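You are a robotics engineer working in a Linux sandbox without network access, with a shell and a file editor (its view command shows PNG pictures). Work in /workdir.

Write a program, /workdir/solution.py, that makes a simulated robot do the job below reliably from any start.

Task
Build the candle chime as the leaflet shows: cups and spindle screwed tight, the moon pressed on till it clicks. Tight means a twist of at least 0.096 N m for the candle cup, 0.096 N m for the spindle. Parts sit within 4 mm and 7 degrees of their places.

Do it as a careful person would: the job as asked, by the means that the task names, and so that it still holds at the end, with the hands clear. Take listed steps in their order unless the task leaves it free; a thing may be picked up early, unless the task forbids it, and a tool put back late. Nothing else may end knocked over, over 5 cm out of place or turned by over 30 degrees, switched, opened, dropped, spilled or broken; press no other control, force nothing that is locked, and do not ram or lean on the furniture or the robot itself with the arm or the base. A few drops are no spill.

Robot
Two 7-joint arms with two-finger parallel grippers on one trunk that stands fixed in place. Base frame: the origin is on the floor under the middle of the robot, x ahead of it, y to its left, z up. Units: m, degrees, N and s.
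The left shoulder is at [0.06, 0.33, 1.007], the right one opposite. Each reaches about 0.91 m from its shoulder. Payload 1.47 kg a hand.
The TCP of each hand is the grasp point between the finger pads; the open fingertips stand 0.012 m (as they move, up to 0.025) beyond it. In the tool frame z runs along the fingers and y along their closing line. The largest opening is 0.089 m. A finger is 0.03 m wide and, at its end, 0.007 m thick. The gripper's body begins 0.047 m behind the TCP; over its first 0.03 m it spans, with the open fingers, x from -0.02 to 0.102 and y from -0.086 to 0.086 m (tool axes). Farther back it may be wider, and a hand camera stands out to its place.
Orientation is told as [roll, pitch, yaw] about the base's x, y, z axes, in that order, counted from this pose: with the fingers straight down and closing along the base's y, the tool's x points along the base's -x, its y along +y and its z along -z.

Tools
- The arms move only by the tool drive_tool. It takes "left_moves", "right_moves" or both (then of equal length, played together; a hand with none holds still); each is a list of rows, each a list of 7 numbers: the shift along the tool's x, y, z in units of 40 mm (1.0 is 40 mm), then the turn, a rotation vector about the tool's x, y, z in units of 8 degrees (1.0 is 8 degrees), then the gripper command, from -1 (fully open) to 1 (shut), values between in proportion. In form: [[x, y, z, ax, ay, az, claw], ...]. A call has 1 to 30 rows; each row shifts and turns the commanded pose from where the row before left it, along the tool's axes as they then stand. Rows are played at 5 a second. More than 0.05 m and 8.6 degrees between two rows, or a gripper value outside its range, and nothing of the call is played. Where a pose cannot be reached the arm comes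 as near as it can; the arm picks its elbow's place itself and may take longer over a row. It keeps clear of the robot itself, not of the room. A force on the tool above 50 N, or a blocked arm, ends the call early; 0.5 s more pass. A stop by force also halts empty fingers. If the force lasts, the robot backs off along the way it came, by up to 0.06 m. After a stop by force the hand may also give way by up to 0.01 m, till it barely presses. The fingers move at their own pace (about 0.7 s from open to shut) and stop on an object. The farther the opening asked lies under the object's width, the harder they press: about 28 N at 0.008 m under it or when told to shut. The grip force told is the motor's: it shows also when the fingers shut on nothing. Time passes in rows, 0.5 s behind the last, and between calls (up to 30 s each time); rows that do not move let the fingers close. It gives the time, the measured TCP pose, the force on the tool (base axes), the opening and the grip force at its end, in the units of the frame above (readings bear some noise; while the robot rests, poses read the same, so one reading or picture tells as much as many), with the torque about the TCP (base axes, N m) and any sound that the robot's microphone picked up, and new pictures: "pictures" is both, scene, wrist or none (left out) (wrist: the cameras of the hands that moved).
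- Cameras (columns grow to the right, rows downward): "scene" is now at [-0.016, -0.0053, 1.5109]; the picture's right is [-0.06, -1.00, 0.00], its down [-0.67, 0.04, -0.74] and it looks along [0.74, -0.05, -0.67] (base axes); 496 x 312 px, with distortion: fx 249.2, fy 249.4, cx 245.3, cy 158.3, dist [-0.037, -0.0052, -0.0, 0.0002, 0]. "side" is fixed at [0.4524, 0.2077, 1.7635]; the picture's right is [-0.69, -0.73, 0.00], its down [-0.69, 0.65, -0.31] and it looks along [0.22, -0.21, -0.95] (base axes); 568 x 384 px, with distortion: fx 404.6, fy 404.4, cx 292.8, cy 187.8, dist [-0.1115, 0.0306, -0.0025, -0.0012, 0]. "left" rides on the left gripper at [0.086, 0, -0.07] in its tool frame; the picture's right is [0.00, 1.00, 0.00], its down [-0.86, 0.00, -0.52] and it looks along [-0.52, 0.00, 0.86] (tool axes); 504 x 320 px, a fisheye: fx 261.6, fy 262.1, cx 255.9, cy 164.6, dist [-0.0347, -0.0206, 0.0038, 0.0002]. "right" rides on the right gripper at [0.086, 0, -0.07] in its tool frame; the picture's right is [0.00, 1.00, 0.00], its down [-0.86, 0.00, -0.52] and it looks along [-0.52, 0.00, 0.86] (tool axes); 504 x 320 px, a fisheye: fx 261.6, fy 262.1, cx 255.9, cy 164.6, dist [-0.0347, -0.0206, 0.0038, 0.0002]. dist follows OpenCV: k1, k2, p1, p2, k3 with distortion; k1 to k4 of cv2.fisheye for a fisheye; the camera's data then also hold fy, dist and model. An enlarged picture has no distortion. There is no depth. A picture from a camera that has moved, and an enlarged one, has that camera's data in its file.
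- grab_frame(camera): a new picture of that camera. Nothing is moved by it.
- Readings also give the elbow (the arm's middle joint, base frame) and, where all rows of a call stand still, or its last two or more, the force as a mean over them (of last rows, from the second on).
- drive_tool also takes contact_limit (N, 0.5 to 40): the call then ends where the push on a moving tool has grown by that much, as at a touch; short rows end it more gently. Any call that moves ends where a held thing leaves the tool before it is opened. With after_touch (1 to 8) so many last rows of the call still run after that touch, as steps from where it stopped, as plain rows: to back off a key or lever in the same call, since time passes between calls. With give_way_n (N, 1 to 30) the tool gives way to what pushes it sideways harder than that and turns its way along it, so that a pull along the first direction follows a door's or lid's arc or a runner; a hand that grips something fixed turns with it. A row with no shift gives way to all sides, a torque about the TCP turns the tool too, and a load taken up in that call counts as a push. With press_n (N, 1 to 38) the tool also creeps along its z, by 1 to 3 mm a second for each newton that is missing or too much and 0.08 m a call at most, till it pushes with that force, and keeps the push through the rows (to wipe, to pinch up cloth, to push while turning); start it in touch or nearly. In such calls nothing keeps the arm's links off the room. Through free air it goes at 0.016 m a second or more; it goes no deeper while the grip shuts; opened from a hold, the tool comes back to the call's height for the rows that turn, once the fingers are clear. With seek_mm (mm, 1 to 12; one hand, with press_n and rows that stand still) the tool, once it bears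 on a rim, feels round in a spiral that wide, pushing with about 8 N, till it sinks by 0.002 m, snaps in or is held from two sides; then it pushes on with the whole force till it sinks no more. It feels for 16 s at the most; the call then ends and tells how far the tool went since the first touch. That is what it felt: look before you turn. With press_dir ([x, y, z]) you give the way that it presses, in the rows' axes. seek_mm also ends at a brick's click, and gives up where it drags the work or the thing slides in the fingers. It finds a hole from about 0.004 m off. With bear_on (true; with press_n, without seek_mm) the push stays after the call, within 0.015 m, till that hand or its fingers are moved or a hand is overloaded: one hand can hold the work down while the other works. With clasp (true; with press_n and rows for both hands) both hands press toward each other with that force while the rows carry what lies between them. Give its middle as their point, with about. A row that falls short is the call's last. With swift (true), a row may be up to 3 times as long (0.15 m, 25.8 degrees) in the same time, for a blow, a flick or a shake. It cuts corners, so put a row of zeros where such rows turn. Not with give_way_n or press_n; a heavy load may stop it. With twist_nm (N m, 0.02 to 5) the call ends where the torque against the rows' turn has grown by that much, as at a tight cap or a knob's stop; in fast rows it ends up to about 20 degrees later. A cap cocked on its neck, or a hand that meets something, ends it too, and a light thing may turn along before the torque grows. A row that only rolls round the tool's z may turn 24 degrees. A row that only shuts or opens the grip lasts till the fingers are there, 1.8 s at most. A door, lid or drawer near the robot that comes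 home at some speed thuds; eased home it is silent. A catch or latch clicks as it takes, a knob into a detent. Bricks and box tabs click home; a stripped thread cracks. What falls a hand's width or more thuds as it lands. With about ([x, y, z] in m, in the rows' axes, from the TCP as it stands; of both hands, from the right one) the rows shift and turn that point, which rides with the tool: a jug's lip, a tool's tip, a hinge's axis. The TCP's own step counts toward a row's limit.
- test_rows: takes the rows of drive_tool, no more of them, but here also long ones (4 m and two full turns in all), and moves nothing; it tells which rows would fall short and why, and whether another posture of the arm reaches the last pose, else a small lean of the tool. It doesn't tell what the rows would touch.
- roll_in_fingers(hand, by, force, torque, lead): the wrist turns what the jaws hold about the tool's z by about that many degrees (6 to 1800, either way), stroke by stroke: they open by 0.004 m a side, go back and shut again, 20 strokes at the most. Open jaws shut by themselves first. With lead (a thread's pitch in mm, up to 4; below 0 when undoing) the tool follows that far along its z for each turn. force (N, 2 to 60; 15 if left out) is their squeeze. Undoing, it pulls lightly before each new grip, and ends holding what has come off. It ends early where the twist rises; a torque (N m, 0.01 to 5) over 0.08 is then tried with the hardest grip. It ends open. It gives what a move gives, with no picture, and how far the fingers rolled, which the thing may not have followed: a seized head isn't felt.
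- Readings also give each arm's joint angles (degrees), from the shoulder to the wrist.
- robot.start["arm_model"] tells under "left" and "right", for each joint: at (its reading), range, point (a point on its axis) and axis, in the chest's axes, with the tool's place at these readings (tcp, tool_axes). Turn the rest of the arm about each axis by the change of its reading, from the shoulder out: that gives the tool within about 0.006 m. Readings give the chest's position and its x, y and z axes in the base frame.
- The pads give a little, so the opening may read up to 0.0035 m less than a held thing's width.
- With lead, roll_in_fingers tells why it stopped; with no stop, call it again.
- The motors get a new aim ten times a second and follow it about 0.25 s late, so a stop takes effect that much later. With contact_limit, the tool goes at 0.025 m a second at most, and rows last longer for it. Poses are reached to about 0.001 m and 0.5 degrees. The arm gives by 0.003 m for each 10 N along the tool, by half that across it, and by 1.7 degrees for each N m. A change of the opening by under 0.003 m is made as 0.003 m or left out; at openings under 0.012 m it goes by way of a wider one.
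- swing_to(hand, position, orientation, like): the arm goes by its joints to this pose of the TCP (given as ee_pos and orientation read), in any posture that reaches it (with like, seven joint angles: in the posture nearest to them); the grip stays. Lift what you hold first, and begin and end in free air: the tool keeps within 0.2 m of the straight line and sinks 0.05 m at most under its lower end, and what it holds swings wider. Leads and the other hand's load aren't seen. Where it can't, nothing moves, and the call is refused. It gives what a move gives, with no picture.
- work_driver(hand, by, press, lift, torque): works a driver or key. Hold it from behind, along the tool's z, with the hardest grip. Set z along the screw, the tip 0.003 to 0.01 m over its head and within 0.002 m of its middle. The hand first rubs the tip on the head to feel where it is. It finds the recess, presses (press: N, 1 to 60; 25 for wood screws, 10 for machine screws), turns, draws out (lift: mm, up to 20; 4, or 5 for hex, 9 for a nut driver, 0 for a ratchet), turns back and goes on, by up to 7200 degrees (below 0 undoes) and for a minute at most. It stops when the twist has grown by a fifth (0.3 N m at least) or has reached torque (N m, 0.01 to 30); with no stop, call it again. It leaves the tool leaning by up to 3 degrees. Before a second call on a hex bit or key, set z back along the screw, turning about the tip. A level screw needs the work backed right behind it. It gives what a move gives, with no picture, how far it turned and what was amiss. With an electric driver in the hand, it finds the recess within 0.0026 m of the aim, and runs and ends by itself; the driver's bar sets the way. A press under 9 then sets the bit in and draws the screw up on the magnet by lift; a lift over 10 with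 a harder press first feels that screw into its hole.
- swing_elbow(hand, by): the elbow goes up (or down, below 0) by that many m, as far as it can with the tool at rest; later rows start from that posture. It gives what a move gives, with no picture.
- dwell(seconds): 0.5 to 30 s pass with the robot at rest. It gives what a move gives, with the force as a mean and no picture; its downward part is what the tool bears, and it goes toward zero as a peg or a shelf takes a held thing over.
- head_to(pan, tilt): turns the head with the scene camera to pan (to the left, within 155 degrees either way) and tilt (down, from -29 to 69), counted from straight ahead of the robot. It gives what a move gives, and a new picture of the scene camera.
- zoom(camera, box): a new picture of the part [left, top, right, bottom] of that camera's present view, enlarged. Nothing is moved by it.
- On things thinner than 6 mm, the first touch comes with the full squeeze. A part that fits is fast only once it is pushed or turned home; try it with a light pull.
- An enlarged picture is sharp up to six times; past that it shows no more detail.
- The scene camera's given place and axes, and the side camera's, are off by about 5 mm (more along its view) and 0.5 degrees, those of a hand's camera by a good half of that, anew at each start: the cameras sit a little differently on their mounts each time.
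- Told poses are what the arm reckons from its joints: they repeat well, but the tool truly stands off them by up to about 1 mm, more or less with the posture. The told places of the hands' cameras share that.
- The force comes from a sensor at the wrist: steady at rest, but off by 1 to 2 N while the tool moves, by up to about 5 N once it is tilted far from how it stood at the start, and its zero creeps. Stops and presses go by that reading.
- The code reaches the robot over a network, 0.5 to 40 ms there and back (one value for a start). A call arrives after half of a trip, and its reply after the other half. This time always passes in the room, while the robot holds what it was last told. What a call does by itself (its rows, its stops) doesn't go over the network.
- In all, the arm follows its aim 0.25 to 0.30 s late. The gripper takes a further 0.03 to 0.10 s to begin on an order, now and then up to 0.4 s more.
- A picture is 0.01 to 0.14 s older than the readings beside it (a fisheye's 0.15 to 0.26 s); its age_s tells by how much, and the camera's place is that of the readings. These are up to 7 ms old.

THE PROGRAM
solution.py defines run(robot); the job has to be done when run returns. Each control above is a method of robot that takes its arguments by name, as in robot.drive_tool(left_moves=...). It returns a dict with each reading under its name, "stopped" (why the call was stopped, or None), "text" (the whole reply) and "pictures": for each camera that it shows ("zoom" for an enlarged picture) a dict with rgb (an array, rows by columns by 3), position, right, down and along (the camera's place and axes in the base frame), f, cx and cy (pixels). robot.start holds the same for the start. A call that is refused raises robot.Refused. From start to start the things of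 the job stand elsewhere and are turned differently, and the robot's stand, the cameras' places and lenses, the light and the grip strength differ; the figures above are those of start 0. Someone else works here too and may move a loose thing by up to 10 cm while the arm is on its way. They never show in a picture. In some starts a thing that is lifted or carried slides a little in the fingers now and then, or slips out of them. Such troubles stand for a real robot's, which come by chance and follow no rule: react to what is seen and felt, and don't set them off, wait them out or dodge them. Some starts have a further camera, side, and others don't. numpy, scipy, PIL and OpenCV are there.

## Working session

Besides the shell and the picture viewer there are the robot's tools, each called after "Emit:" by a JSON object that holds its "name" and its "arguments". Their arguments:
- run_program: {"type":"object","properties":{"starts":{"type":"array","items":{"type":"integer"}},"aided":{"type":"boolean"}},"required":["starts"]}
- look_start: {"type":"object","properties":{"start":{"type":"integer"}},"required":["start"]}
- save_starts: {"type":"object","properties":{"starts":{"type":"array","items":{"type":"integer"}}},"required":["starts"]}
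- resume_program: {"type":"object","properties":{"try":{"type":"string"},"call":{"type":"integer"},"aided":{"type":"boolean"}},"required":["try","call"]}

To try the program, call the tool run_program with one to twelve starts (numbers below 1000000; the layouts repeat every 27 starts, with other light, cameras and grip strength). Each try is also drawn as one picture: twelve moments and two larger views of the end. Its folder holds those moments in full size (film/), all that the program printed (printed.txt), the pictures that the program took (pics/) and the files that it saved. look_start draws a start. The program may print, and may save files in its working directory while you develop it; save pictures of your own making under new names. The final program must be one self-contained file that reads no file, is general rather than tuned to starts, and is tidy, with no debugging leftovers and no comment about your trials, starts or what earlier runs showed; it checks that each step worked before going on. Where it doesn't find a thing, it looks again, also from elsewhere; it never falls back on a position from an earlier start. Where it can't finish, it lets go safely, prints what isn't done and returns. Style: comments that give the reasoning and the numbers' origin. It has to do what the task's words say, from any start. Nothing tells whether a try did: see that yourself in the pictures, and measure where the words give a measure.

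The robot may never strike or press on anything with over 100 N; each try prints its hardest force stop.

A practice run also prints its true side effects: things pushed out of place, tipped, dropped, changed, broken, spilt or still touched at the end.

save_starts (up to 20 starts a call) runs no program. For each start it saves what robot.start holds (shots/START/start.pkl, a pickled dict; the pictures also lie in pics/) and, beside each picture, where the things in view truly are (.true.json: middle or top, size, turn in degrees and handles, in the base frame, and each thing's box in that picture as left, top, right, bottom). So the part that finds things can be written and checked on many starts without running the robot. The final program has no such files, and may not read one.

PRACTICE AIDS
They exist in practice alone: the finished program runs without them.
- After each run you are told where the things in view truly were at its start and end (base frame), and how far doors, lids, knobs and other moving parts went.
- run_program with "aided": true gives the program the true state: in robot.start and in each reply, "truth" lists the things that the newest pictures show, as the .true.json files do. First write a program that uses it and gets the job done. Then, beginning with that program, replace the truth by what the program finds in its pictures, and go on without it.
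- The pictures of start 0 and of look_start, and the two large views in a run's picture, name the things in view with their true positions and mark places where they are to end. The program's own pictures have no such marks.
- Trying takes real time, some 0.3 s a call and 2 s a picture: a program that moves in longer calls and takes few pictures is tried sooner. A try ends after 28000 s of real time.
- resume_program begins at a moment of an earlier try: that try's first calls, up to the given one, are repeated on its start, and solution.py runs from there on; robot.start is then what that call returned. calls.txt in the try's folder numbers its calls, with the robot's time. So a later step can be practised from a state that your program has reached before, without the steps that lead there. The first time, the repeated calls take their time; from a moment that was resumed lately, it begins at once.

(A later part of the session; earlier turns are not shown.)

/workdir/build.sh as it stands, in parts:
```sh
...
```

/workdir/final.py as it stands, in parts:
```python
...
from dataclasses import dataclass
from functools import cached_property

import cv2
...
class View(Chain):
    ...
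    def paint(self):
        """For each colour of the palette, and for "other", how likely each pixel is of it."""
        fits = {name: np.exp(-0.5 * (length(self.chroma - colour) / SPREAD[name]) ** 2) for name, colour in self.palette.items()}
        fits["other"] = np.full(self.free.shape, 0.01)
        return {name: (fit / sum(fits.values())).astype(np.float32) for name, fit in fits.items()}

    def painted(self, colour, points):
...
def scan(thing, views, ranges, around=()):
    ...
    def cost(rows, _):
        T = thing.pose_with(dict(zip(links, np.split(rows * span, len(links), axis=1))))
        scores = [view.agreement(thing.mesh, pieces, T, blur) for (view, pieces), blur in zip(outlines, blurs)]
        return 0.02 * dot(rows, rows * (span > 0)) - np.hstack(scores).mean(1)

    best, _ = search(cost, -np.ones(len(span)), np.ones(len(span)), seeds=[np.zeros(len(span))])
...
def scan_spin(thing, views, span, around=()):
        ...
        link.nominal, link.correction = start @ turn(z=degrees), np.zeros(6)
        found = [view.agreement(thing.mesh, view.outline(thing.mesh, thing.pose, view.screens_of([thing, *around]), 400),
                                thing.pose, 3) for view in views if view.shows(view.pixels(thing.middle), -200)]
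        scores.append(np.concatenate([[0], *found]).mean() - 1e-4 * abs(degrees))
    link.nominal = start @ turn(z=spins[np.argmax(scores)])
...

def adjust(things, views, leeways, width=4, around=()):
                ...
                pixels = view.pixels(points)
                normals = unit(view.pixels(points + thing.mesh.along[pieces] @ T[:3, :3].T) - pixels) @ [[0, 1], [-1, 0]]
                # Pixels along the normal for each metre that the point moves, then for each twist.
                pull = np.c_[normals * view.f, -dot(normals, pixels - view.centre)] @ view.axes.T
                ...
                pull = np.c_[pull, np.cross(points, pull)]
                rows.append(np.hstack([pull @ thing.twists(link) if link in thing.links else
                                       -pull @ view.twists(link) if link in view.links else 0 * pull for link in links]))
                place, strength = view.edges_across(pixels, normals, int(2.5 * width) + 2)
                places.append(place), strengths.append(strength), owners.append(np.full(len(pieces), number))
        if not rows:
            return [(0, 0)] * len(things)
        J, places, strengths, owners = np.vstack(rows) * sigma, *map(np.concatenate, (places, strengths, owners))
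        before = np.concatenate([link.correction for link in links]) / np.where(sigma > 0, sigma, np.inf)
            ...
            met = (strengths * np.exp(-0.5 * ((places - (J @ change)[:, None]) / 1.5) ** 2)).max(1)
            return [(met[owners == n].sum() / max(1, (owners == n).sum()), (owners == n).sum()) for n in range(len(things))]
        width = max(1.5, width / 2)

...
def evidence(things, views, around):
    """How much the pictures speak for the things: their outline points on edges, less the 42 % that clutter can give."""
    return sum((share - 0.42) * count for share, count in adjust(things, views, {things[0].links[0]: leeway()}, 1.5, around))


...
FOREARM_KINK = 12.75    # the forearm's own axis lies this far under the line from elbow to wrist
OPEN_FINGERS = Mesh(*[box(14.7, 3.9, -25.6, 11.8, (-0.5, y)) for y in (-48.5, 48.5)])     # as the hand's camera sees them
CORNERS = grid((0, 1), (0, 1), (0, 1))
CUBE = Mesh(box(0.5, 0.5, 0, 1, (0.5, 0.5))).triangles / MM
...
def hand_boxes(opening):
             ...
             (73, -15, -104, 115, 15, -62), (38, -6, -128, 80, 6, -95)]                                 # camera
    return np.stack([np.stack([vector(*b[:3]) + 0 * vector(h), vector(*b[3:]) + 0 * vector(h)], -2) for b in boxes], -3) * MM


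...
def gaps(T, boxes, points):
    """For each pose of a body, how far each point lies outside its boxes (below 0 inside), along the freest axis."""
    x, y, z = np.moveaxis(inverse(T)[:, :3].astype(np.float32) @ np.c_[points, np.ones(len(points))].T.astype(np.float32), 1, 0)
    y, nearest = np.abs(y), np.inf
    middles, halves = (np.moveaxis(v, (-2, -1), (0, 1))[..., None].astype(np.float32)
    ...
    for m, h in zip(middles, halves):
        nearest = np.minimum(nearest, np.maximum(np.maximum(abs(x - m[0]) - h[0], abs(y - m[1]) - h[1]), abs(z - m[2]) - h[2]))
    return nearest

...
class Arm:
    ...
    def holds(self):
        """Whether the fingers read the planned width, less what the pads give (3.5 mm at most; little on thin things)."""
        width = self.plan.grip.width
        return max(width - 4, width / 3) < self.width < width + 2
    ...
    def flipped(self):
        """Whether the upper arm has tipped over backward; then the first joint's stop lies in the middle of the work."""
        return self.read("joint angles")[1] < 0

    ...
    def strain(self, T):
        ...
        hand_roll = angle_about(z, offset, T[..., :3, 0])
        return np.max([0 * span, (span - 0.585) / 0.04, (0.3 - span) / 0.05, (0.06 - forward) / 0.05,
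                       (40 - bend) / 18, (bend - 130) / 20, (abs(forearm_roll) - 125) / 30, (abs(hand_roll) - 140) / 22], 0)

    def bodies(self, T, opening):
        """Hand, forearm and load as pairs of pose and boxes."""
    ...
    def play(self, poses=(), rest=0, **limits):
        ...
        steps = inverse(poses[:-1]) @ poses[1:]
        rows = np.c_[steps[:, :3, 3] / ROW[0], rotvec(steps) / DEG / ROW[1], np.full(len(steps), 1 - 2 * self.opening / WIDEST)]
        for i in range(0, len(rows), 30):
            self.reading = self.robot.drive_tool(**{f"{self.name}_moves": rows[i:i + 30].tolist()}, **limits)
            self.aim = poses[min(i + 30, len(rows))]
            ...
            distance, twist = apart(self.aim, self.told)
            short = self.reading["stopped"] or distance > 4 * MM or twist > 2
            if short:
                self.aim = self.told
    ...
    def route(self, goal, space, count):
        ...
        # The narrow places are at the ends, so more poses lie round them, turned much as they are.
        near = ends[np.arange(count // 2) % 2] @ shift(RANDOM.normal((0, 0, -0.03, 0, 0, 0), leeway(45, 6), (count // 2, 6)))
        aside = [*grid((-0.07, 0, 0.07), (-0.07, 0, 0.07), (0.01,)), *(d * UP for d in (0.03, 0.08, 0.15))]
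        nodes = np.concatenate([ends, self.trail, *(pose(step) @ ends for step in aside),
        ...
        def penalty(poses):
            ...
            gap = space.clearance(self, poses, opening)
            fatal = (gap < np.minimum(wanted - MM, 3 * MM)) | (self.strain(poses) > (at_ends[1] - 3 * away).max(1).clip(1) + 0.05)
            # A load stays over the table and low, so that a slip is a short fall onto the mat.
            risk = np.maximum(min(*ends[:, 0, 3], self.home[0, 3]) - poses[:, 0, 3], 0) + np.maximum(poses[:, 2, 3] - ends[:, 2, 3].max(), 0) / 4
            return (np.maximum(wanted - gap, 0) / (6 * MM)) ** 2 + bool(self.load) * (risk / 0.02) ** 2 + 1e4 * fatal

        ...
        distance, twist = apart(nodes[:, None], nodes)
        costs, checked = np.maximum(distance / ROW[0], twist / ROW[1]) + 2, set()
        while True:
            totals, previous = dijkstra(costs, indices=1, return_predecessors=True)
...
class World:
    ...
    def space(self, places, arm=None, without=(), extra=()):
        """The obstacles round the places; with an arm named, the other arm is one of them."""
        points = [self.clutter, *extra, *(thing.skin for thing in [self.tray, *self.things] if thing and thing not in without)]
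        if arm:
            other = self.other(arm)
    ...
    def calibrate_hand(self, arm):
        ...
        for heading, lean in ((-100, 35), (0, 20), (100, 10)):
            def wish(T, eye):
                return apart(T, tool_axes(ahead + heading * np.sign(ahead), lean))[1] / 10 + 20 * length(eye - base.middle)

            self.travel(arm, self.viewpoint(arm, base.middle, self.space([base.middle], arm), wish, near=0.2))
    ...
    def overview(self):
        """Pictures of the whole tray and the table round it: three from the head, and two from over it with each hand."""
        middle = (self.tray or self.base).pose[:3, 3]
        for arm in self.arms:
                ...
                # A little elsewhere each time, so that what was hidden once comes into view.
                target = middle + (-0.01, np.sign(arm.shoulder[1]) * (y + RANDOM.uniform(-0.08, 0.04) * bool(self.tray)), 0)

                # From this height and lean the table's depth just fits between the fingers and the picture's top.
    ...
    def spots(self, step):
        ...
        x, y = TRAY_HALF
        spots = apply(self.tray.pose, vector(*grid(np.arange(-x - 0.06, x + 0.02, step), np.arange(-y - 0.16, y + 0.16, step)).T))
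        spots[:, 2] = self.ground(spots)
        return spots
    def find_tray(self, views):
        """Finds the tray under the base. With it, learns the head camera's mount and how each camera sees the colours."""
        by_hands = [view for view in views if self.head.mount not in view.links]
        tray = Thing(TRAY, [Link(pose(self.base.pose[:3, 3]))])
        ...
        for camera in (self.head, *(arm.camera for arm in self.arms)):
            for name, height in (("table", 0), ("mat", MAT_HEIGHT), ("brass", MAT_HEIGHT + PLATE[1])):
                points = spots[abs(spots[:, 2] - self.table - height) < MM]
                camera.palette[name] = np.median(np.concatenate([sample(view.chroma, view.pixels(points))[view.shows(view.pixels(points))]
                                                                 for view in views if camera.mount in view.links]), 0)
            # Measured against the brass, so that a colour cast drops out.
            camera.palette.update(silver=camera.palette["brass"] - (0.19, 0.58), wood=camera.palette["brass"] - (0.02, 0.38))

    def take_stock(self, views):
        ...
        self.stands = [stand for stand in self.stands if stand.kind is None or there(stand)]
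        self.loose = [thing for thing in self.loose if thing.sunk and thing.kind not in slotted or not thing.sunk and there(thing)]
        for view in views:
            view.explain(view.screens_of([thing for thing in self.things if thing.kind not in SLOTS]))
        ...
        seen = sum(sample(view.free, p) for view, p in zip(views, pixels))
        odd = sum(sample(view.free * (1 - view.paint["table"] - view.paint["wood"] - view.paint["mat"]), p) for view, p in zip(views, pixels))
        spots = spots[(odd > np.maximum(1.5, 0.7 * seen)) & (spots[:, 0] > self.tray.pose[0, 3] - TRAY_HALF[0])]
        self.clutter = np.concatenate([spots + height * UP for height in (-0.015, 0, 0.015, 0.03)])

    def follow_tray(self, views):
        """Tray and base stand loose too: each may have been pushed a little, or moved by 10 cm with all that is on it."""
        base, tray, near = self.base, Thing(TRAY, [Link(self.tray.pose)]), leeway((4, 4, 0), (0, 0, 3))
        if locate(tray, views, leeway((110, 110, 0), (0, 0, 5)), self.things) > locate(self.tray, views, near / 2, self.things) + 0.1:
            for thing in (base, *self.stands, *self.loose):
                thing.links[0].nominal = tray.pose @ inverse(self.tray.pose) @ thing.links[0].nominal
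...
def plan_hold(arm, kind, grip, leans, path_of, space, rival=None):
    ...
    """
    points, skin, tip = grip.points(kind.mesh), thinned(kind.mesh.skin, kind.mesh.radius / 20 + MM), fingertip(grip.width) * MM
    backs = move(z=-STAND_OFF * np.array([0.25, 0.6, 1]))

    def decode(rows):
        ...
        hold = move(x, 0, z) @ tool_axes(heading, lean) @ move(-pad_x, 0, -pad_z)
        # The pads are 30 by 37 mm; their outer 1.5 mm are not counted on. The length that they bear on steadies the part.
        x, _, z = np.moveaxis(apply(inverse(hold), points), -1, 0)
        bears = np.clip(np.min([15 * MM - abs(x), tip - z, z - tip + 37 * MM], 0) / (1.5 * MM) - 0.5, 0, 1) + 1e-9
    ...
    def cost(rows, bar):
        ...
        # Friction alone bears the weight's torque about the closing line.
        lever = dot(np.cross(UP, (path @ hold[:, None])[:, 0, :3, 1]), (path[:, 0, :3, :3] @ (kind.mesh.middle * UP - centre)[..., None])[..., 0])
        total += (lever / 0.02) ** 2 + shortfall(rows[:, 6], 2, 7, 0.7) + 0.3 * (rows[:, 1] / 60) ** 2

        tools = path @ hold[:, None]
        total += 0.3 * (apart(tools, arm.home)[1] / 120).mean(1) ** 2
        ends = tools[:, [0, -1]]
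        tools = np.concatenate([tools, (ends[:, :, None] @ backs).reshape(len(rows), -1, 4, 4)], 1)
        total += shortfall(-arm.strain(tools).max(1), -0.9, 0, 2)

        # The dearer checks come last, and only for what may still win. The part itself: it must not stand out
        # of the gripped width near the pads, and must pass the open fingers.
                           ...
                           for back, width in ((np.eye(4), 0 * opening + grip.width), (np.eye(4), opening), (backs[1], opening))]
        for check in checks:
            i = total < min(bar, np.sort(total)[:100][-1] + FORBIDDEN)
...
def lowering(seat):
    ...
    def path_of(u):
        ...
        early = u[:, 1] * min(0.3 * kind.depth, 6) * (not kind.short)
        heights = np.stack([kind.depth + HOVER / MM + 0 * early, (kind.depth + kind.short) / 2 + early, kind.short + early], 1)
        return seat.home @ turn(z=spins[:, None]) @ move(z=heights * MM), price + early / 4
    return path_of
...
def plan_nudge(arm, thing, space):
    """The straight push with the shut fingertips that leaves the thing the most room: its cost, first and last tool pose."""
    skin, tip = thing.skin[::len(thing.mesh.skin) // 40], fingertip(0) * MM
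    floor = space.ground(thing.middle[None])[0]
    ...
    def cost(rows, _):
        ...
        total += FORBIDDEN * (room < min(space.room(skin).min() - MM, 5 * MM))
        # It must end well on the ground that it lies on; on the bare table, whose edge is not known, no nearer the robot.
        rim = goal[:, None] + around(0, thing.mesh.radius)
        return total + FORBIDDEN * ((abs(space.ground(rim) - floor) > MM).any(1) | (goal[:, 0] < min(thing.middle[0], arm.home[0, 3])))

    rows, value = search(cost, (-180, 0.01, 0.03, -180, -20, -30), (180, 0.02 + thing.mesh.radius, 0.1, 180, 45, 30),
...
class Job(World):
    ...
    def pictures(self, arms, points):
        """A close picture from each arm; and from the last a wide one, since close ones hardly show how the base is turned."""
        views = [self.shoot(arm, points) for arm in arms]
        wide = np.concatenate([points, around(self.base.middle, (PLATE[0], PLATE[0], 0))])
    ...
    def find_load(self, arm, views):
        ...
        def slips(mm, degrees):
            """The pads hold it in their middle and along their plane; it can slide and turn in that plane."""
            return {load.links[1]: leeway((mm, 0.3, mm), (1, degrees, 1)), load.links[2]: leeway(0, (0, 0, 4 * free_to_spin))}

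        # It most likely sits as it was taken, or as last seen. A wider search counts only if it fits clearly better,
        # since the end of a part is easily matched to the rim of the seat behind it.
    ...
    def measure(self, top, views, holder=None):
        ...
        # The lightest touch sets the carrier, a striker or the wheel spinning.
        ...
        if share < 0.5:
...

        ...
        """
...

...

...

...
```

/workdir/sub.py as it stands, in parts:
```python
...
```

```bash
cd /workdir; cat > ed2.py <<'EOF'
from sub import *
sub(c,
'''        fits = {name: np.exp(-0.5 * (length(self.chroma - colour) / SPREAD[name]) ** 2) for name, colour in self.palette.items()}
        fits["other"] = np.full(self.free.shape, 0.01)
''', '''        fits = {name: np.exp(-0.5 * (length(self.chroma - colour) / SPREAD[name]) ** 2)
                for name, colour in self.palette.items()}
        fits["other"] = np.full(self.free.shape, 0.01)      # it wins from three spreads off every known colour
''',
'''        found = [view.agreement(thing.mesh, view.outline(thing.mesh, thing.pose, view.screens_of([thing, *around]), 400),
                                thing.pose, 3) for view in views if view.shows(view.pixels(thing.middle), -200)]
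''', '''        T, found = thing.pose, []
        for view in views:
            if view.shows(view.pixels(thing.middle), -200):
                pieces = view.outline(thing.mesh, T, view.screens_of([thing, *around]), 400)
                found.append(view.agreement(thing.mesh, pieces, T, 3))
''',
'''                normals = unit(view.pixels(points + thing.mesh.along[pieces] @ T[:3, :3].T) - pixels) @ [[0, 1], [-1, 0]]
''', '''                along = view.pixels(points + thing.mesh.along[pieces] @ T[:3, :3].T) - pixels
                normals = unit(along) @ [[0, 1], [-1, 0]]
''',
'''                rows.append(np.hstack([pull @ thing.twists(link) if link in thing.links else
                                       -pull @ view.twists(link) if link in view.links else 0 * pull for link in links]))
''', '''                rows.append(np.hstack([pull @ thing.twists(link) if link in thing.links else
                                       -pull @ view.twists(link) if link in view.links else
                                       0 * pull for link in links]))
''',
'''                places.append(place), strengths.append(strength), owners.append(np.full(len(pieces), number))
''', '''                places.append(place)
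                strengths.append(strength)
                owners.append(np.full(len(pieces), number))
''',
'''            return [(met[owners == n].sum() / max(1, (owners == n).sum()), (owners == n).sum()) for n in range(len(things))]
''', '''            counts = np.bincount(owners, minlength=len(things))
            return list(zip(np.bincount(owners, met, len(things)) / np.maximum(counts, 1), counts))
''',
'''    """How much the pictures speak for the things: their outline points on edges, less the 42 % that clutter can give."""
    return sum((share - 0.42) * count for share, count in adjust(things, views, {things[0].links[0]: leeway()}, 1.5, around))
''', '''    """How much the pictures speak for the things: outline points on edges, less the 42 % that clutter can give."""
    fits = adjust(things, views, {things[0].links[0]: leeway()}, 1.5, around)
    return sum((share - 0.42) * count for share, count in fits)
''')
sub(d,
'''OPEN_FINGERS = Mesh(*[box(14.7, 3.9, -25.6, 11.8, (-0.5, y)) for y in (-48.5, 48.5)])     # as the hand's camera sees them
''', '''OPEN_FINGERS = Mesh(*[box(14.7, 3.9, -25.6, 11.8, (-0.5, y)) for y in (-48.5, 48.5)])   # in the tool's frame
''',
'''    return np.stack([np.stack([vector(*b[:3]) + 0 * vector(h), vector(*b[3:]) + 0 * vector(h)], -2) for b in boxes], -3) * MM
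''', '''    zero = 0 * vector(h)    # gives every corner the shape of a stack of openings
    return np.stack([np.stack([vector(*b[:3]) + zero, vector(*b[3:]) + zero], -2) for b in boxes], -3) * MM
''',
'''    x, y, z = np.moveaxis(inverse(T)[:, :3].astype(np.float32) @ np.c_[points, np.ones(len(points))].T.astype(np.float32), 1, 0)
''', '''    columns = np.c_[points, np.ones(len(points))].T.astype(np.float32)      # single precision, for speed
    x, y, z = np.moveaxis(inverse(T)[:, :3].astype(np.float32) @ columns, 1, 0)
''',
'''        nearest = np.minimum(nearest, np.maximum(np.maximum(abs(x - m[0]) - h[0], abs(y - m[1]) - h[1]), abs(z - m[2]) - h[2]))
''', '''        outside = np.maximum(np.maximum(abs(x - m[0]) - h[0], abs(y - m[1]) - h[1]), abs(z - m[2]) - h[2])
        nearest = np.minimum(nearest, outside)
''',
'''        """Whether the fingers read the planned width, less what the pads give (3.5 mm at most; little on thin things)."""
''', '''        """Whether the fingers read the planned width, less what the pads give: up to 3.5 mm, little on thin things."""
''',
'''        """Whether the upper arm has tipped over backward; then the first joint's stop lies in the middle of the work."""
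''', '''        """Whether the upper arm has tipped over backward; then the first joint's stop lies amid the work."""
''',
'''        return np.max([0 * span, (span - 0.585) / 0.04, (0.3 - span) / 0.05, (0.06 - forward) / 0.05,
                       (40 - bend) / 18, (bend - 130) / 20, (abs(forearm_roll) - 125) / 30, (abs(hand_roll) - 140) / 22], 0)
''', '''        return np.max([0 * span, (span - 0.585) / 0.04, (0.3 - span) / 0.05, (0.06 - forward) / 0.05,
                       (40 - bend) / 18, (bend - 130) / 20,
                       (abs(forearm_roll) - 125) / 30, (abs(hand_roll) - 140) / 22], 0)
''',
'''        rows = np.c_[steps[:, :3, 3] / ROW[0], rotvec(steps) / DEG / ROW[1], np.full(len(steps), 1 - 2 * self.opening / WIDEST)]
        for i in range(0, len(rows), 30):
''', '''        claw = np.full(len(steps), 1 - 2 * self.opening / WIDEST)
        rows = np.c_[steps[:, :3, 3] / ROW[0], rotvec(steps) / DEG / ROW[1], claw]
        for i in range(0, len(rows), 30):       # the most that a call takes
''',
'''            short = self.reading["stopped"] or distance > 4 * MM or twist > 2
''', '''            short = self.reading["stopped"] or distance > 4 * MM or twist > 2   # four times the arm's usual miss
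''',
'''        near = ends[np.arange(count // 2) % 2] @ shift(RANDOM.normal((0, 0, -0.03, 0, 0, 0), leeway(45, 6), (count // 2, 6)))
''', '''        near = shift(RANDOM.normal((0, 0, -0.03, 0, 0, 0), leeway(45, 6), (count // 2, 6)))
        near = ends[np.arange(count // 2) % 2] @ near
''',
'''            fatal = (gap < np.minimum(wanted - MM, 3 * MM)) | (self.strain(poses) > (at_ends[1] - 3 * away).max(1).clip(1) + 0.05)
''', '''            bearable = (at_ends[1] - 3 * away).max(1).clip(1) + 0.05
            fatal = (gap < np.minimum(wanted - MM, 3 * MM)) | (self.strain(poses) > bearable)
''',
'''            risk = np.maximum(min(*ends[:, 0, 3], self.home[0, 3]) - poses[:, 0, 3], 0) + np.maximum(poses[:, 2, 3] - ends[:, 2, 3].max(), 0) / 4
''', '''            risk = (np.maximum(min(*ends[:, 0, 3], self.home[0, 3]) - poses[:, 0, 3], 0)
                    + np.maximum(poses[:, 2, 3] - ends[:, 2, 3].max(), 0) / 4)
''',
'''        costs, checked = np.maximum(distance / ROW[0], twist / ROW[1]) + 2, set()
''', '''        costs, checked = np.maximum(distance / ROW[0], twist / ROW[1]) + 2, set()      # in rows; two for each corner
''')
sub(e,
'''        points = [self.clutter, *extra, *(thing.skin for thing in [self.tray, *self.things] if thing and thing not in without)]
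''', '''        things = [thing for thing in (self.tray, *self.things) if thing and thing not in without]
        points = [self.clutter, *extra, *(thing.skin for thing in things)]
''',
'''            def wish(T, eye):
                return apart(T, tool_axes(ahead + heading * np.sign(ahead), lean))[1] / 10 + 20 * length(eye - base.middle)
''', '''            axes = tool_axes(ahead + heading * np.sign(ahead), lean)

            def wish(T, eye):
                return apart(T, axes)[1] / 10 + 20 * length(eye - base.middle)
''',
'''        """Pictures of the whole tray and the table round it: three from the head, and two from over it with each hand."""
''', '''        """Pictures of the tray and the table round it: three from the head, and two from above with each hand."""
''',
'''                target = middle + (-0.01, np.sign(arm.shoulder[1]) * (y + RANDOM.uniform(-0.08, 0.04) * bool(self.tray)), 0)
''', '''                y += RANDOM.uniform(-0.08, 0.04) * bool(self.tray)
                target = middle + (-0.01, np.sign(arm.shoulder[1]) * y, 0)
''',
'''        spots = apply(self.tray.pose, vector(*grid(np.arange(-x - 0.06, x + 0.02, step), np.arange(-y - 0.16, y + 0.16, step)).T))
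''', '''        spots = grid(np.arange(-x - 0.06, x + 0.02, step), np.arange(-y - 0.16, y + 0.16, step), [0])
        spots = apply(self.tray.pose, spots)
''',
'''        """Finds the tray under the base. With it, learns the head camera's mount and how each camera sees the colours."""
''', '''        """Finds the tray under the base; learns by it the head camera's mount and how each camera sees colours."""
''',
'''            for name, height in (("table", 0), ("mat", MAT_HEIGHT), ("brass", MAT_HEIGHT + PLATE[1])):
                points = spots[abs(spots[:, 2] - self.table - height) < MM]
                camera.palette[name] = np.median(np.concatenate([sample(view.chroma, view.pixels(points))[view.shows(view.pixels(points))]
                                                                 for view in views if camera.mount in view.links]), 0)
            # Measured against the brass, so that a colour cast drops out.
            camera.palette.update(silver=camera.palette["brass"] - (0.19, 0.58), wood=camera.palette["brass"] - (0.02, 0.38))
''', '''            own = [view for view in views if camera.mount in view.links]
            for name, height in (("table", 0), ("mat", MAT_HEIGHT), ("brass", MAT_HEIGHT + PLATE[1])):
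                points = spots[abs(spots[:, 2] - self.table - height) < MM]
                seen = [sample(view.chroma, view.pixels(points))[view.shows(view.pixels(points))] for view in own]
                camera.palette[name] = np.median(np.concatenate(seen), 0)
            # The kit's other colours are measured against its brass, so that a colour cast drops out.
            brass = camera.palette["brass"]
            camera.palette.update(silver=brass - (0.19, 0.58), wood=brass - (0.02, 0.38))
''',
'''        self.loose = [thing for thing in self.loose if thing.sunk and thing.kind not in slotted or not thing.sunk and there(thing)]
''', '''        # A part stays on its own holder; the slots of the stands are looked at anew.
        self.loose = [thing for thing in self.loose if (thing.kind not in slotted if thing.sunk else there(thing))]
''',
'''                T = thing.pose
                if kind.holder and angle(T[:3, 2], UP) < 20 and T[2, 3] - self.ground(T[None, :3, 3])[0] > (kind.raised - 4) * MM:
''', '''                T = thing.pose
                raised = T[2, 3] - self.ground(T[None, :3, 3])[0]
                if kind.holder and angle(T[:3, 2], UP) < 20 and raised > (kind.raised - 4) * MM:
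''',
'''        odd = sum(sample(view.free * (1 - view.paint["table"] - view.paint["wood"] - view.paint["mat"]), p) for view, p in zip(views, pixels))
''', '''        odd = sum(sample(view.free * (1 - view.paint["table"] - view.paint["wood"] - view.paint["mat"]), p)
                  for view, p in zip(views, pixels))
''',
'''        """Tray and base stand loose too: each may have been pushed a little, or moved by 10 cm with all that is on it."""
''', '''        """Tray and base stand loose too: each may have been pushed a little, or moved by 10 cm with all on it."""
''',
'''        if locate(tray, views, leeway((110, 110, 0), (0, 0, 5)), self.things) > locate(self.tray, views, near / 2, self.things) + 0.1:
''', '''        elsewhere = locate(tray, views, leeway((110, 110, 0), (0, 0, 5)), self.things)
        if elsewhere > locate(self.tray, views, near / 2, self.things) + 0.1:
''')
sub(f,
'''    points, skin, tip = grip.points(kind.mesh), thinned(kind.mesh.skin, kind.mesh.radius / 20 + MM), fingertip(grip.width) * MM
''', '''    points, tip = grip.points(kind.mesh), fingertip(grip.width) * MM
    skin = thinned(kind.mesh.skin, kind.mesh.radius / 20 + MM)
''',
'''        # The pads are 30 by 37 mm; their outer 1.5 mm are not counted on. The length that they bear on steadies the part.
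''', '''        # The pads are 30 by 37 mm, less 1.5 mm for errors. The length that they bear on steadies the part.
''',
'''        lever = dot(np.cross(UP, (path @ hold[:, None])[:, 0, :3, 1]), (path[:, 0, :3, :3] @ (kind.mesh.middle * UP - centre)[..., None])[..., 0])
        total += (lever / 0.02) ** 2 + shortfall(rows[:, 6], 2, 7, 0.7) + 0.3 * (rows[:, 1] / 60) ** 2

        tools = path @ hold[:, None]
''', '''        tools = path @ hold[:, None]
        overhang = (path[:, 0, :3, :3] @ (kind.mesh.middle * UP - centre)[..., None])[..., 0]
        total += (dot(np.cross(UP, tools[:, 0, :3, 1]), overhang) / 0.02) ** 2
        # Also wanted: 7 mm between each open finger and the part, little lean, and an easy posture.
        total += shortfall(rows[:, 6], 2, 7, 0.7) + 0.3 * (rows[:, 1] / 60) ** 2
''')
between(f, "        # The dearer checks come last", "        for check in checks:", '''        def fits(i):
            """The part must not stand out of the gripped width near the pads."""
            return shortfall(gaps(hold[i], hand_boxes(grip.width + 5), skin).min(1), 1.2 * MM, 2.3 * MM)

        def passes(back, i):
            return shortfall(gaps(hold[i] @ back, hand_boxes(opening[i]), skin).min(1), MM, 2 * MM, 0.3)

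        def clears_rival(back, width, i):
            return shortfall((gaps(hold[i] @ back, hand_boxes(width[i]), rival.points) - rival.radii).min(1), MM, 6 * MM)

        def clears(poses, width, wanted, i):
            return shortfall(space.clearance(arm, poses[i], width[i]), MM, wanted, 0.5)

        # The dearer checks come last, and only for the rows that may still win.
        shut = np.full(len(rows), grip.width)
        meetings = ((np.eye(4), shut), (np.eye(4), opening), (backs[1], opening)) if rival else ()
        checks = [fits, *(partial(clears_rival, *each) for each in meetings), *(partial(passes, back) for back in backs),
                  *(partial(clears, poses, shut, 5 * MM) for poses in ends.swapaxes(0, 1)),
                  *(partial(clears, poses, opening, 6 * MM) for poses in tools.swapaxes(0, 1))]
''')
sub('src/a_geometry.py', "from functools import cached_property\n", "from functools import cached_property, partial\n")
sub(f,
'''        heights = np.stack([kind.depth + HOVER / MM + 0 * early, (kind.depth + kind.short) / 2 + early, kind.short + early], 1)
''', '''        heights = vector(kind.depth + HOVER / MM, (kind.depth + kind.short) / 2 + early, kind.short + early)
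''',
'''    """The straight push with the shut fingertips that leaves the thing the most room: its cost, first and last tool pose."""
''', '''    """The straight push with shut fingertips that gives the thing the most room: cost, first and last tool pose."""
''',
'''        # It must end well on the ground that it lies on; on the bare table, whose edge is not known, no nearer the robot.
        rim = goal[:, None] + around(0, thing.mesh.radius)
        return total + FORBIDDEN * ((abs(space.ground(rim) - floor) > MM).any(1) | (goal[:, 0] < min(thing.middle[0], arm.home[0, 3])))
''', '''        # It must end well on the ground that it lies on, and no nearer the table's edge, whose place is not known.
        uneven = (abs(space.ground(goal[:, None] + around(0, thing.mesh.radius)) - floor) > MM).any(1)
        return total + FORBIDDEN * (uneven | (goal[:, 0] < min(thing.middle[0], arm.home[0, 3])))
''')
sub(g,
'''        """A close picture from each arm; and from the last a wide one, since close ones hardly show how the base is turned."""
''', '''        """A close picture from each arm, and from the last a wide one: close ones hardly show the base's turn."""
''',
'''            return {load.links[1]: leeway((mm, 0.3, mm), (1, degrees, 1)), load.links[2]: leeway(0, (0, 0, 4 * free_to_spin))}
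''', '''            return {load.links[1]: leeway((mm, 0.3, mm), (1, degrees, 1)),
                    load.links[2]: leeway(0, (0, 0, 4 * free_to_spin))}
''',
'''        spun = [seat for seat, seen, count in zip(stack, shares, counts) if seat.kind.spins_freely and seen < 0.55 and count > 100]
''', '''        spun = [seat for seat, seen, count in zip(stack, shares, counts)
                if seat.kind.spins_freely and seen < 0.55 and count > 100]
''',
'''            ranges = {seat.links[-1]: leeway(0, (2.5, 2.5, 0)) for seat in stack if seat.kind is COLUMN}
            scan(stack[counts[:len(stack)].argmax()], views, {self.base.links[0]: leeway((3, 3, 0)), **ranges}, self.besides(*stack))
''', '''            ranges = {self.base.links[0]: leeway((3, 3, 0)),
                      **{seat.links[-1]: leeway(0, (2.5, 2.5, 0)) for seat in stack if seat.kind is COLUMN}}
            scan(stack[counts[:len(stack)].argmax()], views, ranges, self.besides(*stack))
''',
'''        """The part that the pictures show in the seat, home or part of the way; None if an empty seat fits them better."""
''', '''        """The part that the pictures show in the seat, home or part of the way; None if an empty seat fits better."""
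''',
'''        """Whether the thing is in the seat, or at most so many mm short of it; within three quarters of the task's bounds."""
''', '''        """Whether the thing is in the seat or at most so many mm short of it, to 3/4 of the task's bounds."""
''',
'''        (cost, start, end), arm = min(((plan_nudge(arm, thing, space), arm) for arm in self.arms), key=lambda each: each[0][0])
''', '''        pushes = [(*plan_nudge(arm, thing, space), arm) for arm in self.arms]
        cost, start, end, arm = min(pushes, key=lambda push: push[0])
''',
'''            room = np.min([space.room(point) for point in apply(T, kind.mesh.skin[::len(kind.mesh.skin) // 30]).swapaxes(0, 1)], 0)
''', '''            room = space.room(apply(T, kind.mesh.skin[::len(kind.mesh.skin) // 30])).min(1)
''',
'''        It looks across the working camera's line, across the plane in which the part can slip, and not as it did earlier.
''', '''        It looks across the working camera's line, across the plane in which the part can slip, and not as earlier.
''',
'''            return (2 * dot(sight, working) ** 2 + 2 * (1 - abs(dot(sight, tools[0, :3, 1]))) ** 2 + ((angle(sight, UP) - 62) / 18) ** 2
                    + 12 * length(eye - target) + sum(np.maximum(3 - angle(sight, each) / 12, 0) for each in earlier))
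''', '''            return (2 * dot(sight, working) ** 2 + 2 * (1 - abs(dot(sight, tools[0, :3, 1]))) ** 2
                    + ((angle(sight, UP) - 62) / 18) ** 2 + 12 * length(eye - target)
                    + sum(np.maximum(3 - angle(sight, each) / 12, 0) for each in earlier))
''',
'''            if self.space([joint]).clearance(arm, tools, plan.opening, laden=False).min() < -2 * MM or arm.strain(tools).max() > 1.2:
''', '''            gap = self.space([joint]).clearance(arm, tools, plan.opening, laden=False).min()
            if gap < -2 * MM or arm.strain(tools).max() > 1.2:
''',
'''        """Puts a hand's fingers round a built part so that they can turn it that way; gives the hand and how far it can."""
''', '''        """Puts a hand's fingers round a built part to turn it that way; gives the hand and how far it can turn."""
''',
'''        """Turns the part clockwise, stroke by stroke, till the twist is enough; gives the hand and whether it got so."""
''', '''        """Turns the part clockwise in strokes till the twist is enough; gives the hand and whether it got so."""
''',
'''        """Presses the moon down till it clicks, with the side of the shut fingers: that is level, so it pushes straight."""
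''', '''        """Presses the moon down till it clicks, with the side of the shut fingers, which is flat and held level."""
''',
'''            return pose((seat.home @ move(z=top + height))[:3, 3] + 15 * MM * UP) @ tool_axes(headings, 90) @ move(z=-8 * MM)
''', '''            """The fingers' side lies 15 mm under the TCP; it bears 8 mm beyond it, in the middle of the pads."""
            place = (seat.home @ move(z=top + height))[:3, 3] + 15 * MM * UP
            return pose(place) @ tool_axes(headings, 90) @ move(z=-8 * MM)
''',
'''            except Exception as trouble:    # a refused call or a fit that breaks down calls for a new look just the same
''', '''            except Exception as trouble:    # also a refused call, or a fit that breaks down: a new look is the remedy
''')
EOF
python3 ed2.py; ./build.sh; python3 -c "import solution"; awk 'length>120{print FNR": "$0}' final.py; wc -l final.py
```

```text
1502:             return shortfall((gaps(hold[i] @ back, hand_boxes(width[i]), rival.points) - rival.radii).min(1), MM, 6 * MM)
1510:         checks = [fits, *(partial(clears_rival, *each) for each in meetings), *(partial(passes, back) for back in backs),
2274 final.py
```

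```bash
cd /workdir; cat > ed3.py <<'EOF'
from sub import *
sub(f, '''            return shortfall((gaps(hold[i] @ back, hand_boxes(width[i]), rival.points) - rival.radii).min(1), MM, 6 * MM)
''', '''            gap = gaps(hold[i] @ back, hand_boxes(width[i]), rival.points) - rival.radii
            return shortfall(gap.min(1), MM, 6 * MM)
''', '''        checks = [fits, *(partial(clears_rival, *each) for each in meetings), *(partial(passes, back) for back in backs),
''', '''        checks = [fits, *(partial(clears_rival, *each) for each in meetings),
                  *(partial(passes, back) for back in backs),
''')
EOF
python3 ed3.py; ./build.sh; ls runs/025_start13/*.pk | grep "/c" | tr '\n' ' '; tail -12 runs/025_start3/calls.txt | cut -c1-200
cat > eq.py <<'EOF'
import sys, importlib.util, glob, time, numpy as np
def mod(name, path):
    s = importlib.util.spec_from_file_location(name, path); m = importlib.util.module_from_spec(s); sys.modules[name] = m; s.loader.exec_module(m); return m
import os
os.system('cat src_v6/[a-z]_*.py dev.py > /tmp/old.py')
for path in ('/tmp/old.py', 'prog.py'):
    P = mod('tool_solution', path)
    class R: log = None
    import pickle
    f = sorted(glob.glob('runs/025_start13/c04_*.pk'))[0]
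    try: job, steps = P.load(f, R())
    except ModuleNotFoundError as e:
        sys.modules[e.name] = P; name = e.name; job, steps = P.load(f, R())
    seat = steps[0][1]; thing = [t for t in job.loose if t.kind is seat.kind][0]
    t = time.time(); plans = job.plans_for(thing, seat); print([round(p.cost, 4) for p in plans], time.time() - t)
    for k in [k for k, v in sys.modules.items() if v is P]: del sys.modules[k]
EOF
OMP_NUM_THREADS=1 python3 eq.py
```

```text
runs/025_start13/c01_913.pk runs/025_start13/c02_901.pk runs/025_start13/c03_898.pk runs/025_start13/c04_804.pk runs/025_start13/c05_801.pk runs/025_start13/c06_777.pk runs/025_start13/c07_774.pk runs/025_start13/c08_771.pk runs/025_start13/c09_768.pk runs/025_start13/c10_755.pk runs/025_start13/c11_731.pk runs/025_start13/c12_706.pk runs/025_start13/c13_682.pk runs/025_start13/c14_655.pk runs/025_start13/c15_602.pk runs/025_start13/c16_575.pk runs/025_start13/c17_550.pk runs/025_start13/c18_526.pk runs/025_start13/c19_478.pk runs/025_start13/c20_453.pk runs/025_start13/c21_385.pk runs/025_start13/c22_357.pk runs/025_start13/c23_324.pk runs/025_start13/c24_293.pk runs/025_start13/c25_261.pk runs/025_start13/c26_234.pk runs/025_start13/c27_201.pk runs/025_start13/c28_164.pk runs/025_start13/c29_125.pk runs/025_start13/c30_101.pk runs/025_start13/c31_63.pk runs/025_start13/c32_39.pk 812 1755.9 s swing_elbow
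813 1757.0 s drive_tool
814 1759.7 s drive_tool
815 1762.6 s drive_tool
816 1765.6 s drive_tool
817 1768.3 s drive_tool
818 1771.4 s drive_tool
819 1774.0 s drive_tool
820 1774.0 s zoom
821 1774.0 s zoom
822 1778.4 s drive_tool
823 1780.2 s drive_tool
## plan moon
## plan moon
## plan moon
## plan moon
## plan moon
[] 51.970022678375244
## plan moon
## plan moon
## plan moon
## plan moon
## plan moon
[] 50.03082609176636
```

```bash
cd /workdir; for c in 025_start13/c06 025_start13/c16 025_start12/c04; do sed -i "s#runs/[0-9a-z_]*/c[0-9]*_\*#runs/${c}_*#" eq.py; OMP_NUM_THREADS=1 python3 eq.py | grep -v "^##"; done; ls runs/025_start3/c0[12]*; grep -n "" runs/025_start3/log.txt | tail -22 | cut -c1-200
```

```text
[np.float64(0.9422)] 1.662454605102539
[np.float64(0.9422)] 1.4458153247833252
[np.float64(2.0111)] 11.333834171295166
[np.float64(2.0111)] 10.347156763076782
[] 40.84426498413086
[] 36.86519169807434
runs/025_start3/c01_817.pk
runs/025_start3/c02_805.pk
1114:808 zoom {'camera': 'left', 'box': [158, 5, 308, 295]}
1115:## measure   {'base': (0.95, 112), 'colu': (0.67, 4), 'spin': (0.74, 78), 'moon': (0.73, 435)} base [690.86 -40.27 749.52] 0.4 ('lean', array([0.2, 0.1])) obs [array([0., 0., 0.])]
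1116:809 t 1743.3 r 8  p [0.5885, -0.3967, 1.0475] F [-0.9, -0.4, -0.2] T [0.05, -0.14, 0.0] w 0.0288 j [6, 11, -15, 91, 3, 78, -9]  
1117:810 t 1744.5 l 1  p [0.6806, 0.0889, 1.0093] F [-1.6, -0.46, -2.01] T [-0.27, -0.05, 0.23] w 0.0 j [9, 40, -13, 76, 79, 89, -113]  
1118:811 t 1753.4 l 22  p [0.6841, -0.0398, 1.0676] F [-0.9, 2.6, -2.3] T [0.02, -0.34, -0.38] w 0.0 j [96, 80, -94, 105, -23, -7, 102]  
1119:812 swing_elbow {'hand': 'left', 'by': 0.18662235456467746} 1755.9 [63, 28, -27, 98, -114, 45, 139] [0.6844, -0.0406, 1.0673] 
1120:813 t 1757.0 l 3  p [0.6845, -0.0406, 1.067] F [-1.11, 2.57, -2.53] T [0.03, -0.38, -0.37] w 0.0 j [63, 28, -27, 98, -114, 45, 139]  
1121:814 t 1759.7 l 10 {'contact_limit': 3} p [0.684, -0.0401, 1.0525] F [-1.0, 2.4, -1.6] T [0.03, -0.4, -0.35] w 0.0 j [63, 29, -26, 99, -115, 46, 140] stopped in row 10 (left hand): the force on th
1122:815 t 1762.6 l 12 {'press_n': 12, 'press_dir': [-1, 0, 0]} p [0.6856, -0.0405, 1.0517] F [-1.37, 2.31, 10.14] T [0.04, -0.52, -0.33] w 0.0 j [63, 30, -26, 98, -116, 47, 142]  
1123:## press 12 [ 685.6  -40.5 1051.7] [-1.6  2.3 11.8] 
1124:816 t 1765.6 l 12 {'press_n': 18, 'press_dir': [-1, 0, 0]} p [0.6867, -0.0402, 1.0506] F [-1.54, 2.13, 16.73] T [0.04, -0.55, -0.31] w 0.0 j [62, 30, -26, 98, -116, 48, 143]  heard: snap
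1125:## press 18 [ 686.7  -40.2 1050.6] [-1.3  2.2 17.8] snap
1126:817 t 1768.3 l 11  p [0.6849, -0.0403, 1.0613] F [-0.8, 2.2, -2.6] T [0.03, -0.39, -0.32] w 0.0 j [62, 28, -26, 98, -115, 46, 139]  
1127:## ======== straighten moon t 1768.3 wall 2458
1128:818 t 1771.4 l 11  p [0.4796, 0.0035, 0.9461] F [-1.15, 2.38, -2.34] T [0.04, -0.32, -0.33] w 0.0 j [77, 15, -16, 133, -101, 73, 140]  
1129:819 t 1774.0 r 9  p [0.6786, -0.2349, 0.9779] F [-0.37, -0.41, 0.07] T [0.04, -0.12, -0.03] w 0.0288 j [6, 15, -5, 108, 51, 41, -16]  
1130:820 zoom {'camera': 'left', 'box': [202, 0, 449, 247]}
1131:821 zoom {'camera': 'right', 'box': [35, 51, 282, 298]}
1132:## measure   {'base': (0.8, 456), 'colu': (0.75, 238), 'spin': (0.84, 260), 'moon': (0.77, 349)} base [691.33 -39.64 749.62] 0.4 ('lean', array([-0.2,  0.1])) obs [array([ 0.2,  0.8, -1.2])]
1133:## straighten [ 1.19 -0.67 -0.  ]
1134:822 t 1778.4 l 15  p [0.5898, 0.3955, 1.0464] F [-0.5, -0.4, -1.5] T [0.06, -0.07, 0.0] w 0.0 j [40, 18, -57, 90, 15, 81, -17]  
1135:823 t 1780.2 r 6  p [0.591, -0.3971, 1.0469] F [-1.2, 0.2, -0.1] T [-0.04, -0.18, -0.01] w 0.0288 j [5, 11, -14, 90, 3, 79, -9]  
```

```bash
cd /workdir; cat > exp2.py <<'EOF'
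def run(robot):
    global JOB
    robot = Spy(robot)
    job, steps = load('/workdir/runs/025_start3/c01_817.pk', robot); robot.n = 817; JOB = job
    _, moon, column = steps[0]
    for push in ((0.0, 0.009, 0), (-0.009, 0, 0)):
        arm, _ = job.grasp(moon, 1)
        arm.squeeze(line(arm.aim, move(*push) @ arm.aim, MM), rest=2)
        arm.withdraw()
        job.persist(job.leave)
        print('pushed', [(t.get('name'), t.get('middle')) for t in job.shoot(None, around(moon.middle, 0.2)).rgb[:0]], robot.truth[:0])
        for seat in job.built:
            if seat.kind.spins_freely and seat.kind is not MOON:
                print(job.persist(job.do, job.align, seat, 0 if seat.kind is VANE else -90, 0.8))
        print(job.persist(job.do, job.straighten, moon, column))
    job.persist(job.leave)
EOF
./build.sh exp2.py
```

```text
(no output)
```

Emit:
{"name": "resume_program", "arguments": {"try": "025_start3", "call": 817, "aided": true}}

```text
start 3: the program ran to its end; ended at 1906 s after 80 calls; force stops 0; side effects: none; picture: runs/026_start3/film.png
truly, at the start (base frame, m): chime candle middle [0.587, 0.29, 0.798], turned -90.0 degrees; chime candle middle [0.637, 0.29, 0.798], turned -90.0 degrees; chime candle middle [0.687, 0.29, 0.798], turned -90.0 degrees; chime candle middle [0.737, 0.29, 0.798], turned -90.0 degrees; chime column middle [0.667, 0.22, 0.819], turned -90.0 degrees; bell bar middle [0.837, -0.04, 0.776], turned -90.0 degrees; dome bell middle [0.529, -0.159, 0.755], turned -119.0 degrees; dome bell middle [0.616, -0.206, 0.757], turned 116.0 degrees; star carrier middle [0.782, -0.255, 0.769], turned -90.0 degrees; star striker middle [0.582, -0.375, 0.8], turned -105.0 degrees; star striker middle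 [0.642, -0.375, 0.8], turned -85.0 degrees; star striker middle [0.702, -0.375, 0.8], turned -65.0 degrees; vane wheel middle [0.792, 0.2, 0.771], turned -90.0 degrees; candle cup middle [0.55, 0.321, 0.764], turned 88.0 degrees; candle cup middle [0.729, 0.115, 0.764], turned 1.0 degrees; candle cup middle [0.515, -0.051, 0.755], turned 57.0 degrees
truly, at the end (base frame, m): chime candle middle [0.734, 0.004, 0.818], turned 88.0 degrees; chime candle middle [0.734, -0.082, 0.818], turned -30.0 degrees; chime candle middle [0.648, 0.003, 0.818], turned -89.0 degrees; chime candle middle [0.649, -0.083, 0.818], turned -131.0 degrees; chime column middle [0.692, -0.04, 0.825], turned 180.0 degrees; bell bar middle [0.691, -0.04, 0.894], turned -91.0 degrees; dome bell middle [0.692, 0.012, 0.893], turned 162.0 degrees; dome bell middle [0.691, -0.092, 0.893], turned 121.0 degrees; star carrier middle [0.681, -0.023, 0.962], turned 30.0 degrees; star striker middle [0.769, -0.041, 0.95], turned -92.0 degrees; star striker middle [0.653, 0.028, 0.95], turned 89.0 degrees; star striker middle [0.652, -0.108, 0.95], turned 90.0 degrees; vane wheel middle [0.692, -0.04, 0.981], turned -44.0 degrees; candle cup middle [0.649, -0.083, 0.773], turned 149.0 degrees; candle cup middle [0.734, 0.004, 0.773], turned -51.0 degrees; candle cup middle [0.735, -0.082, 0.773], turned -45.0 degrees
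pushed [] []
True
True
True
True
True
True
pushed [] []
True
call 865 trouble: no hand can turn the striker
True
True
True
True
True
```

```bash
cd /workdir; grep "^##" runs/026_start3/log.txt | cut -c1-250
```

```text
## plan moon right w 14 cost 0.7 lean 28 head [64. 65.] centre [0.  0.  7.9] op 30
## measure   {'base': (0.92, 137), 'spin': (0.82, 56), 'moon': (0.75, 481)} base [692.34 -38.47 749.88] 0.3 ('lean', array([-0.2, -0.3])) obs [array([0., 0., 0.])]
## measure   {'base': (0.88, 442), 'colu': (0.61, 122), 'spin': (0.89, 116), 'star': (0.74, 352), 'stri': (0.77, 300)} base [692.66 -38.19 749.88] 0.1 ('lean', array([-0.4, -0.2])) obs [array([0., 0., 0.])]
## align -0.2
## measure   {'base': (0.77, 511), 'colu': (0.63, 164), 'star': (0.86, 344), 'stri': (0.77, 581)} base [692.9  -37.59 748.83] -0.3 ('lean', array([-0.3, -0.4])) obs [array([0., 0., 0.])]
## align 1.2
## measure   {'base': (0.96, 384), 'colu': (0.59, 14), 'spin': (0.74, 379), 'star': (0.73, 430), 'stri': (0.76, 583)} base [691.38 -38.77 749.34] -0.4 ('lean', array([-0. , -0.1])) obs [array([0., 0., 0.])]
## align 0.9
## measure   {'base': (0.81, 504), 'colu': (0.83, 144), 'spin': (0.87, 434), 'star': (0.78, 444), 'stri': (0.78, 574)} base [692.88 -37.32 750.41] -0.2 ('lean', array([-0.5, -0.6])) obs [array([0., 0., 0.])]
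## align -0.3
## measure   {'base': (0.91, 370), 'colu': (0.97, 3), 'spin': (0.68, 103), 'vane': (0.78, 828)} base [693.4  -37.46 750.84] -0.2 ('lean', array([-0.4, -0.3])) obs [array([0., 0., 0.])]
## align -1.4
## measure   {'base': (0.82, 553), 'colu': (0.78, 250), 'spin': (0.79, 298), 'moon': (0.73, 323)} base [691.25 -39.54 749.48] 0.1 ('lean', array([-0.1, -0.2])) obs [array([-0.4,  1.3,  1. ])]
## straighten [ 0.46  1.21 -0.  ]
## plan moon right w 14 cost 0.8 lean 32 head [67. 68.] centre [0. 0. 8.] op 30
## measure   {'base': (0.93, 149), 'spin': (0.48, 32), 'moon': (0.76, 436)} base [692.59 -38.96 750.36] 0.4 ('lean', array([-0.2, -0.2])) obs [array([0., 0., 0.])]
## measure   {'base': (0.88, 250), 'colu': (0.81, 24), 'spin': (0.71, 70), 'star': (0.72, 472), 'stri': (0.73, 196)} base [692.4  -36.92 750.47] 0.3 ('lean', array([-0.1, -0.3])) obs [array([0., 0., 0.])]
## align 0.0
## measure   {'base': (0.83, 503), 'colu': (0.68, 163), 'spin': (0.86, 238), 'star': (0.84, 356), 'stri': (0.66, 541)} base [692.15 -40.19 749.81] -0.3 ('lean', array([-0. , -0.1])) obs [array([0., 0., 0.])]
## align 16.1
## plan striker
## TROUBLE no hand can turn the striker
## measure   {'base': (0.82, 609), 'colu': (0.75, 284), 'spin': (0.77, 194), 'star': (0.85, 410), 'stri': (0.76, 577)} base [692.21 -37.44 749.33] 0.0 ('lean', array([-0.2, -0.4])) obs [array([0., 0., 0.])]
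## align 2.0
## measure   {'base': (0.96, 390), 'colu': (0.83, 12), 'spin': (0.74, 388), 'star': (0.79, 444), 'stri': (0.77, 576)} base [691.17 -39.31 749.22] 0.2 ('lean', array([ 0.1, -0.2])) obs [array([0., 0., 0.])]
## align 1.6
## measure   {'base': (0.93, 317), 'colu': (0.89, 23), 'spin': (0.82, 347), 'star': (0.8, 459), 'stri': (0.79, 589)} base [691.44 -38.15 749.85] -0.0 ('lean', array([-0.1, -0.4])) obs [array([0., 0., 0.])]
## align -0.1
## measure   {'base': (0.85, 268), 'colu': (0.75, 49), 'spin': (0.9, 101), 'vane': (0.8, 836)} base [693.72 -38.35 749.8 ] 0.6 ('lean', array([-0.4, -0.1])) obs [array([0., 0., 0.])]
## align -0.6
## measure   {'base': (0.79, 398), 'colu': (0.75, 150), 'spin': (0.81, 256), 'moon': (0.83, 285)} base [691.59 -39.95 749.39] 0.8 ('lean', array([0. , 0.3])) obs [array([0.1, 0.1, 0.4])]
## straighten [ 0.21 -1.2  -0.  ]
```

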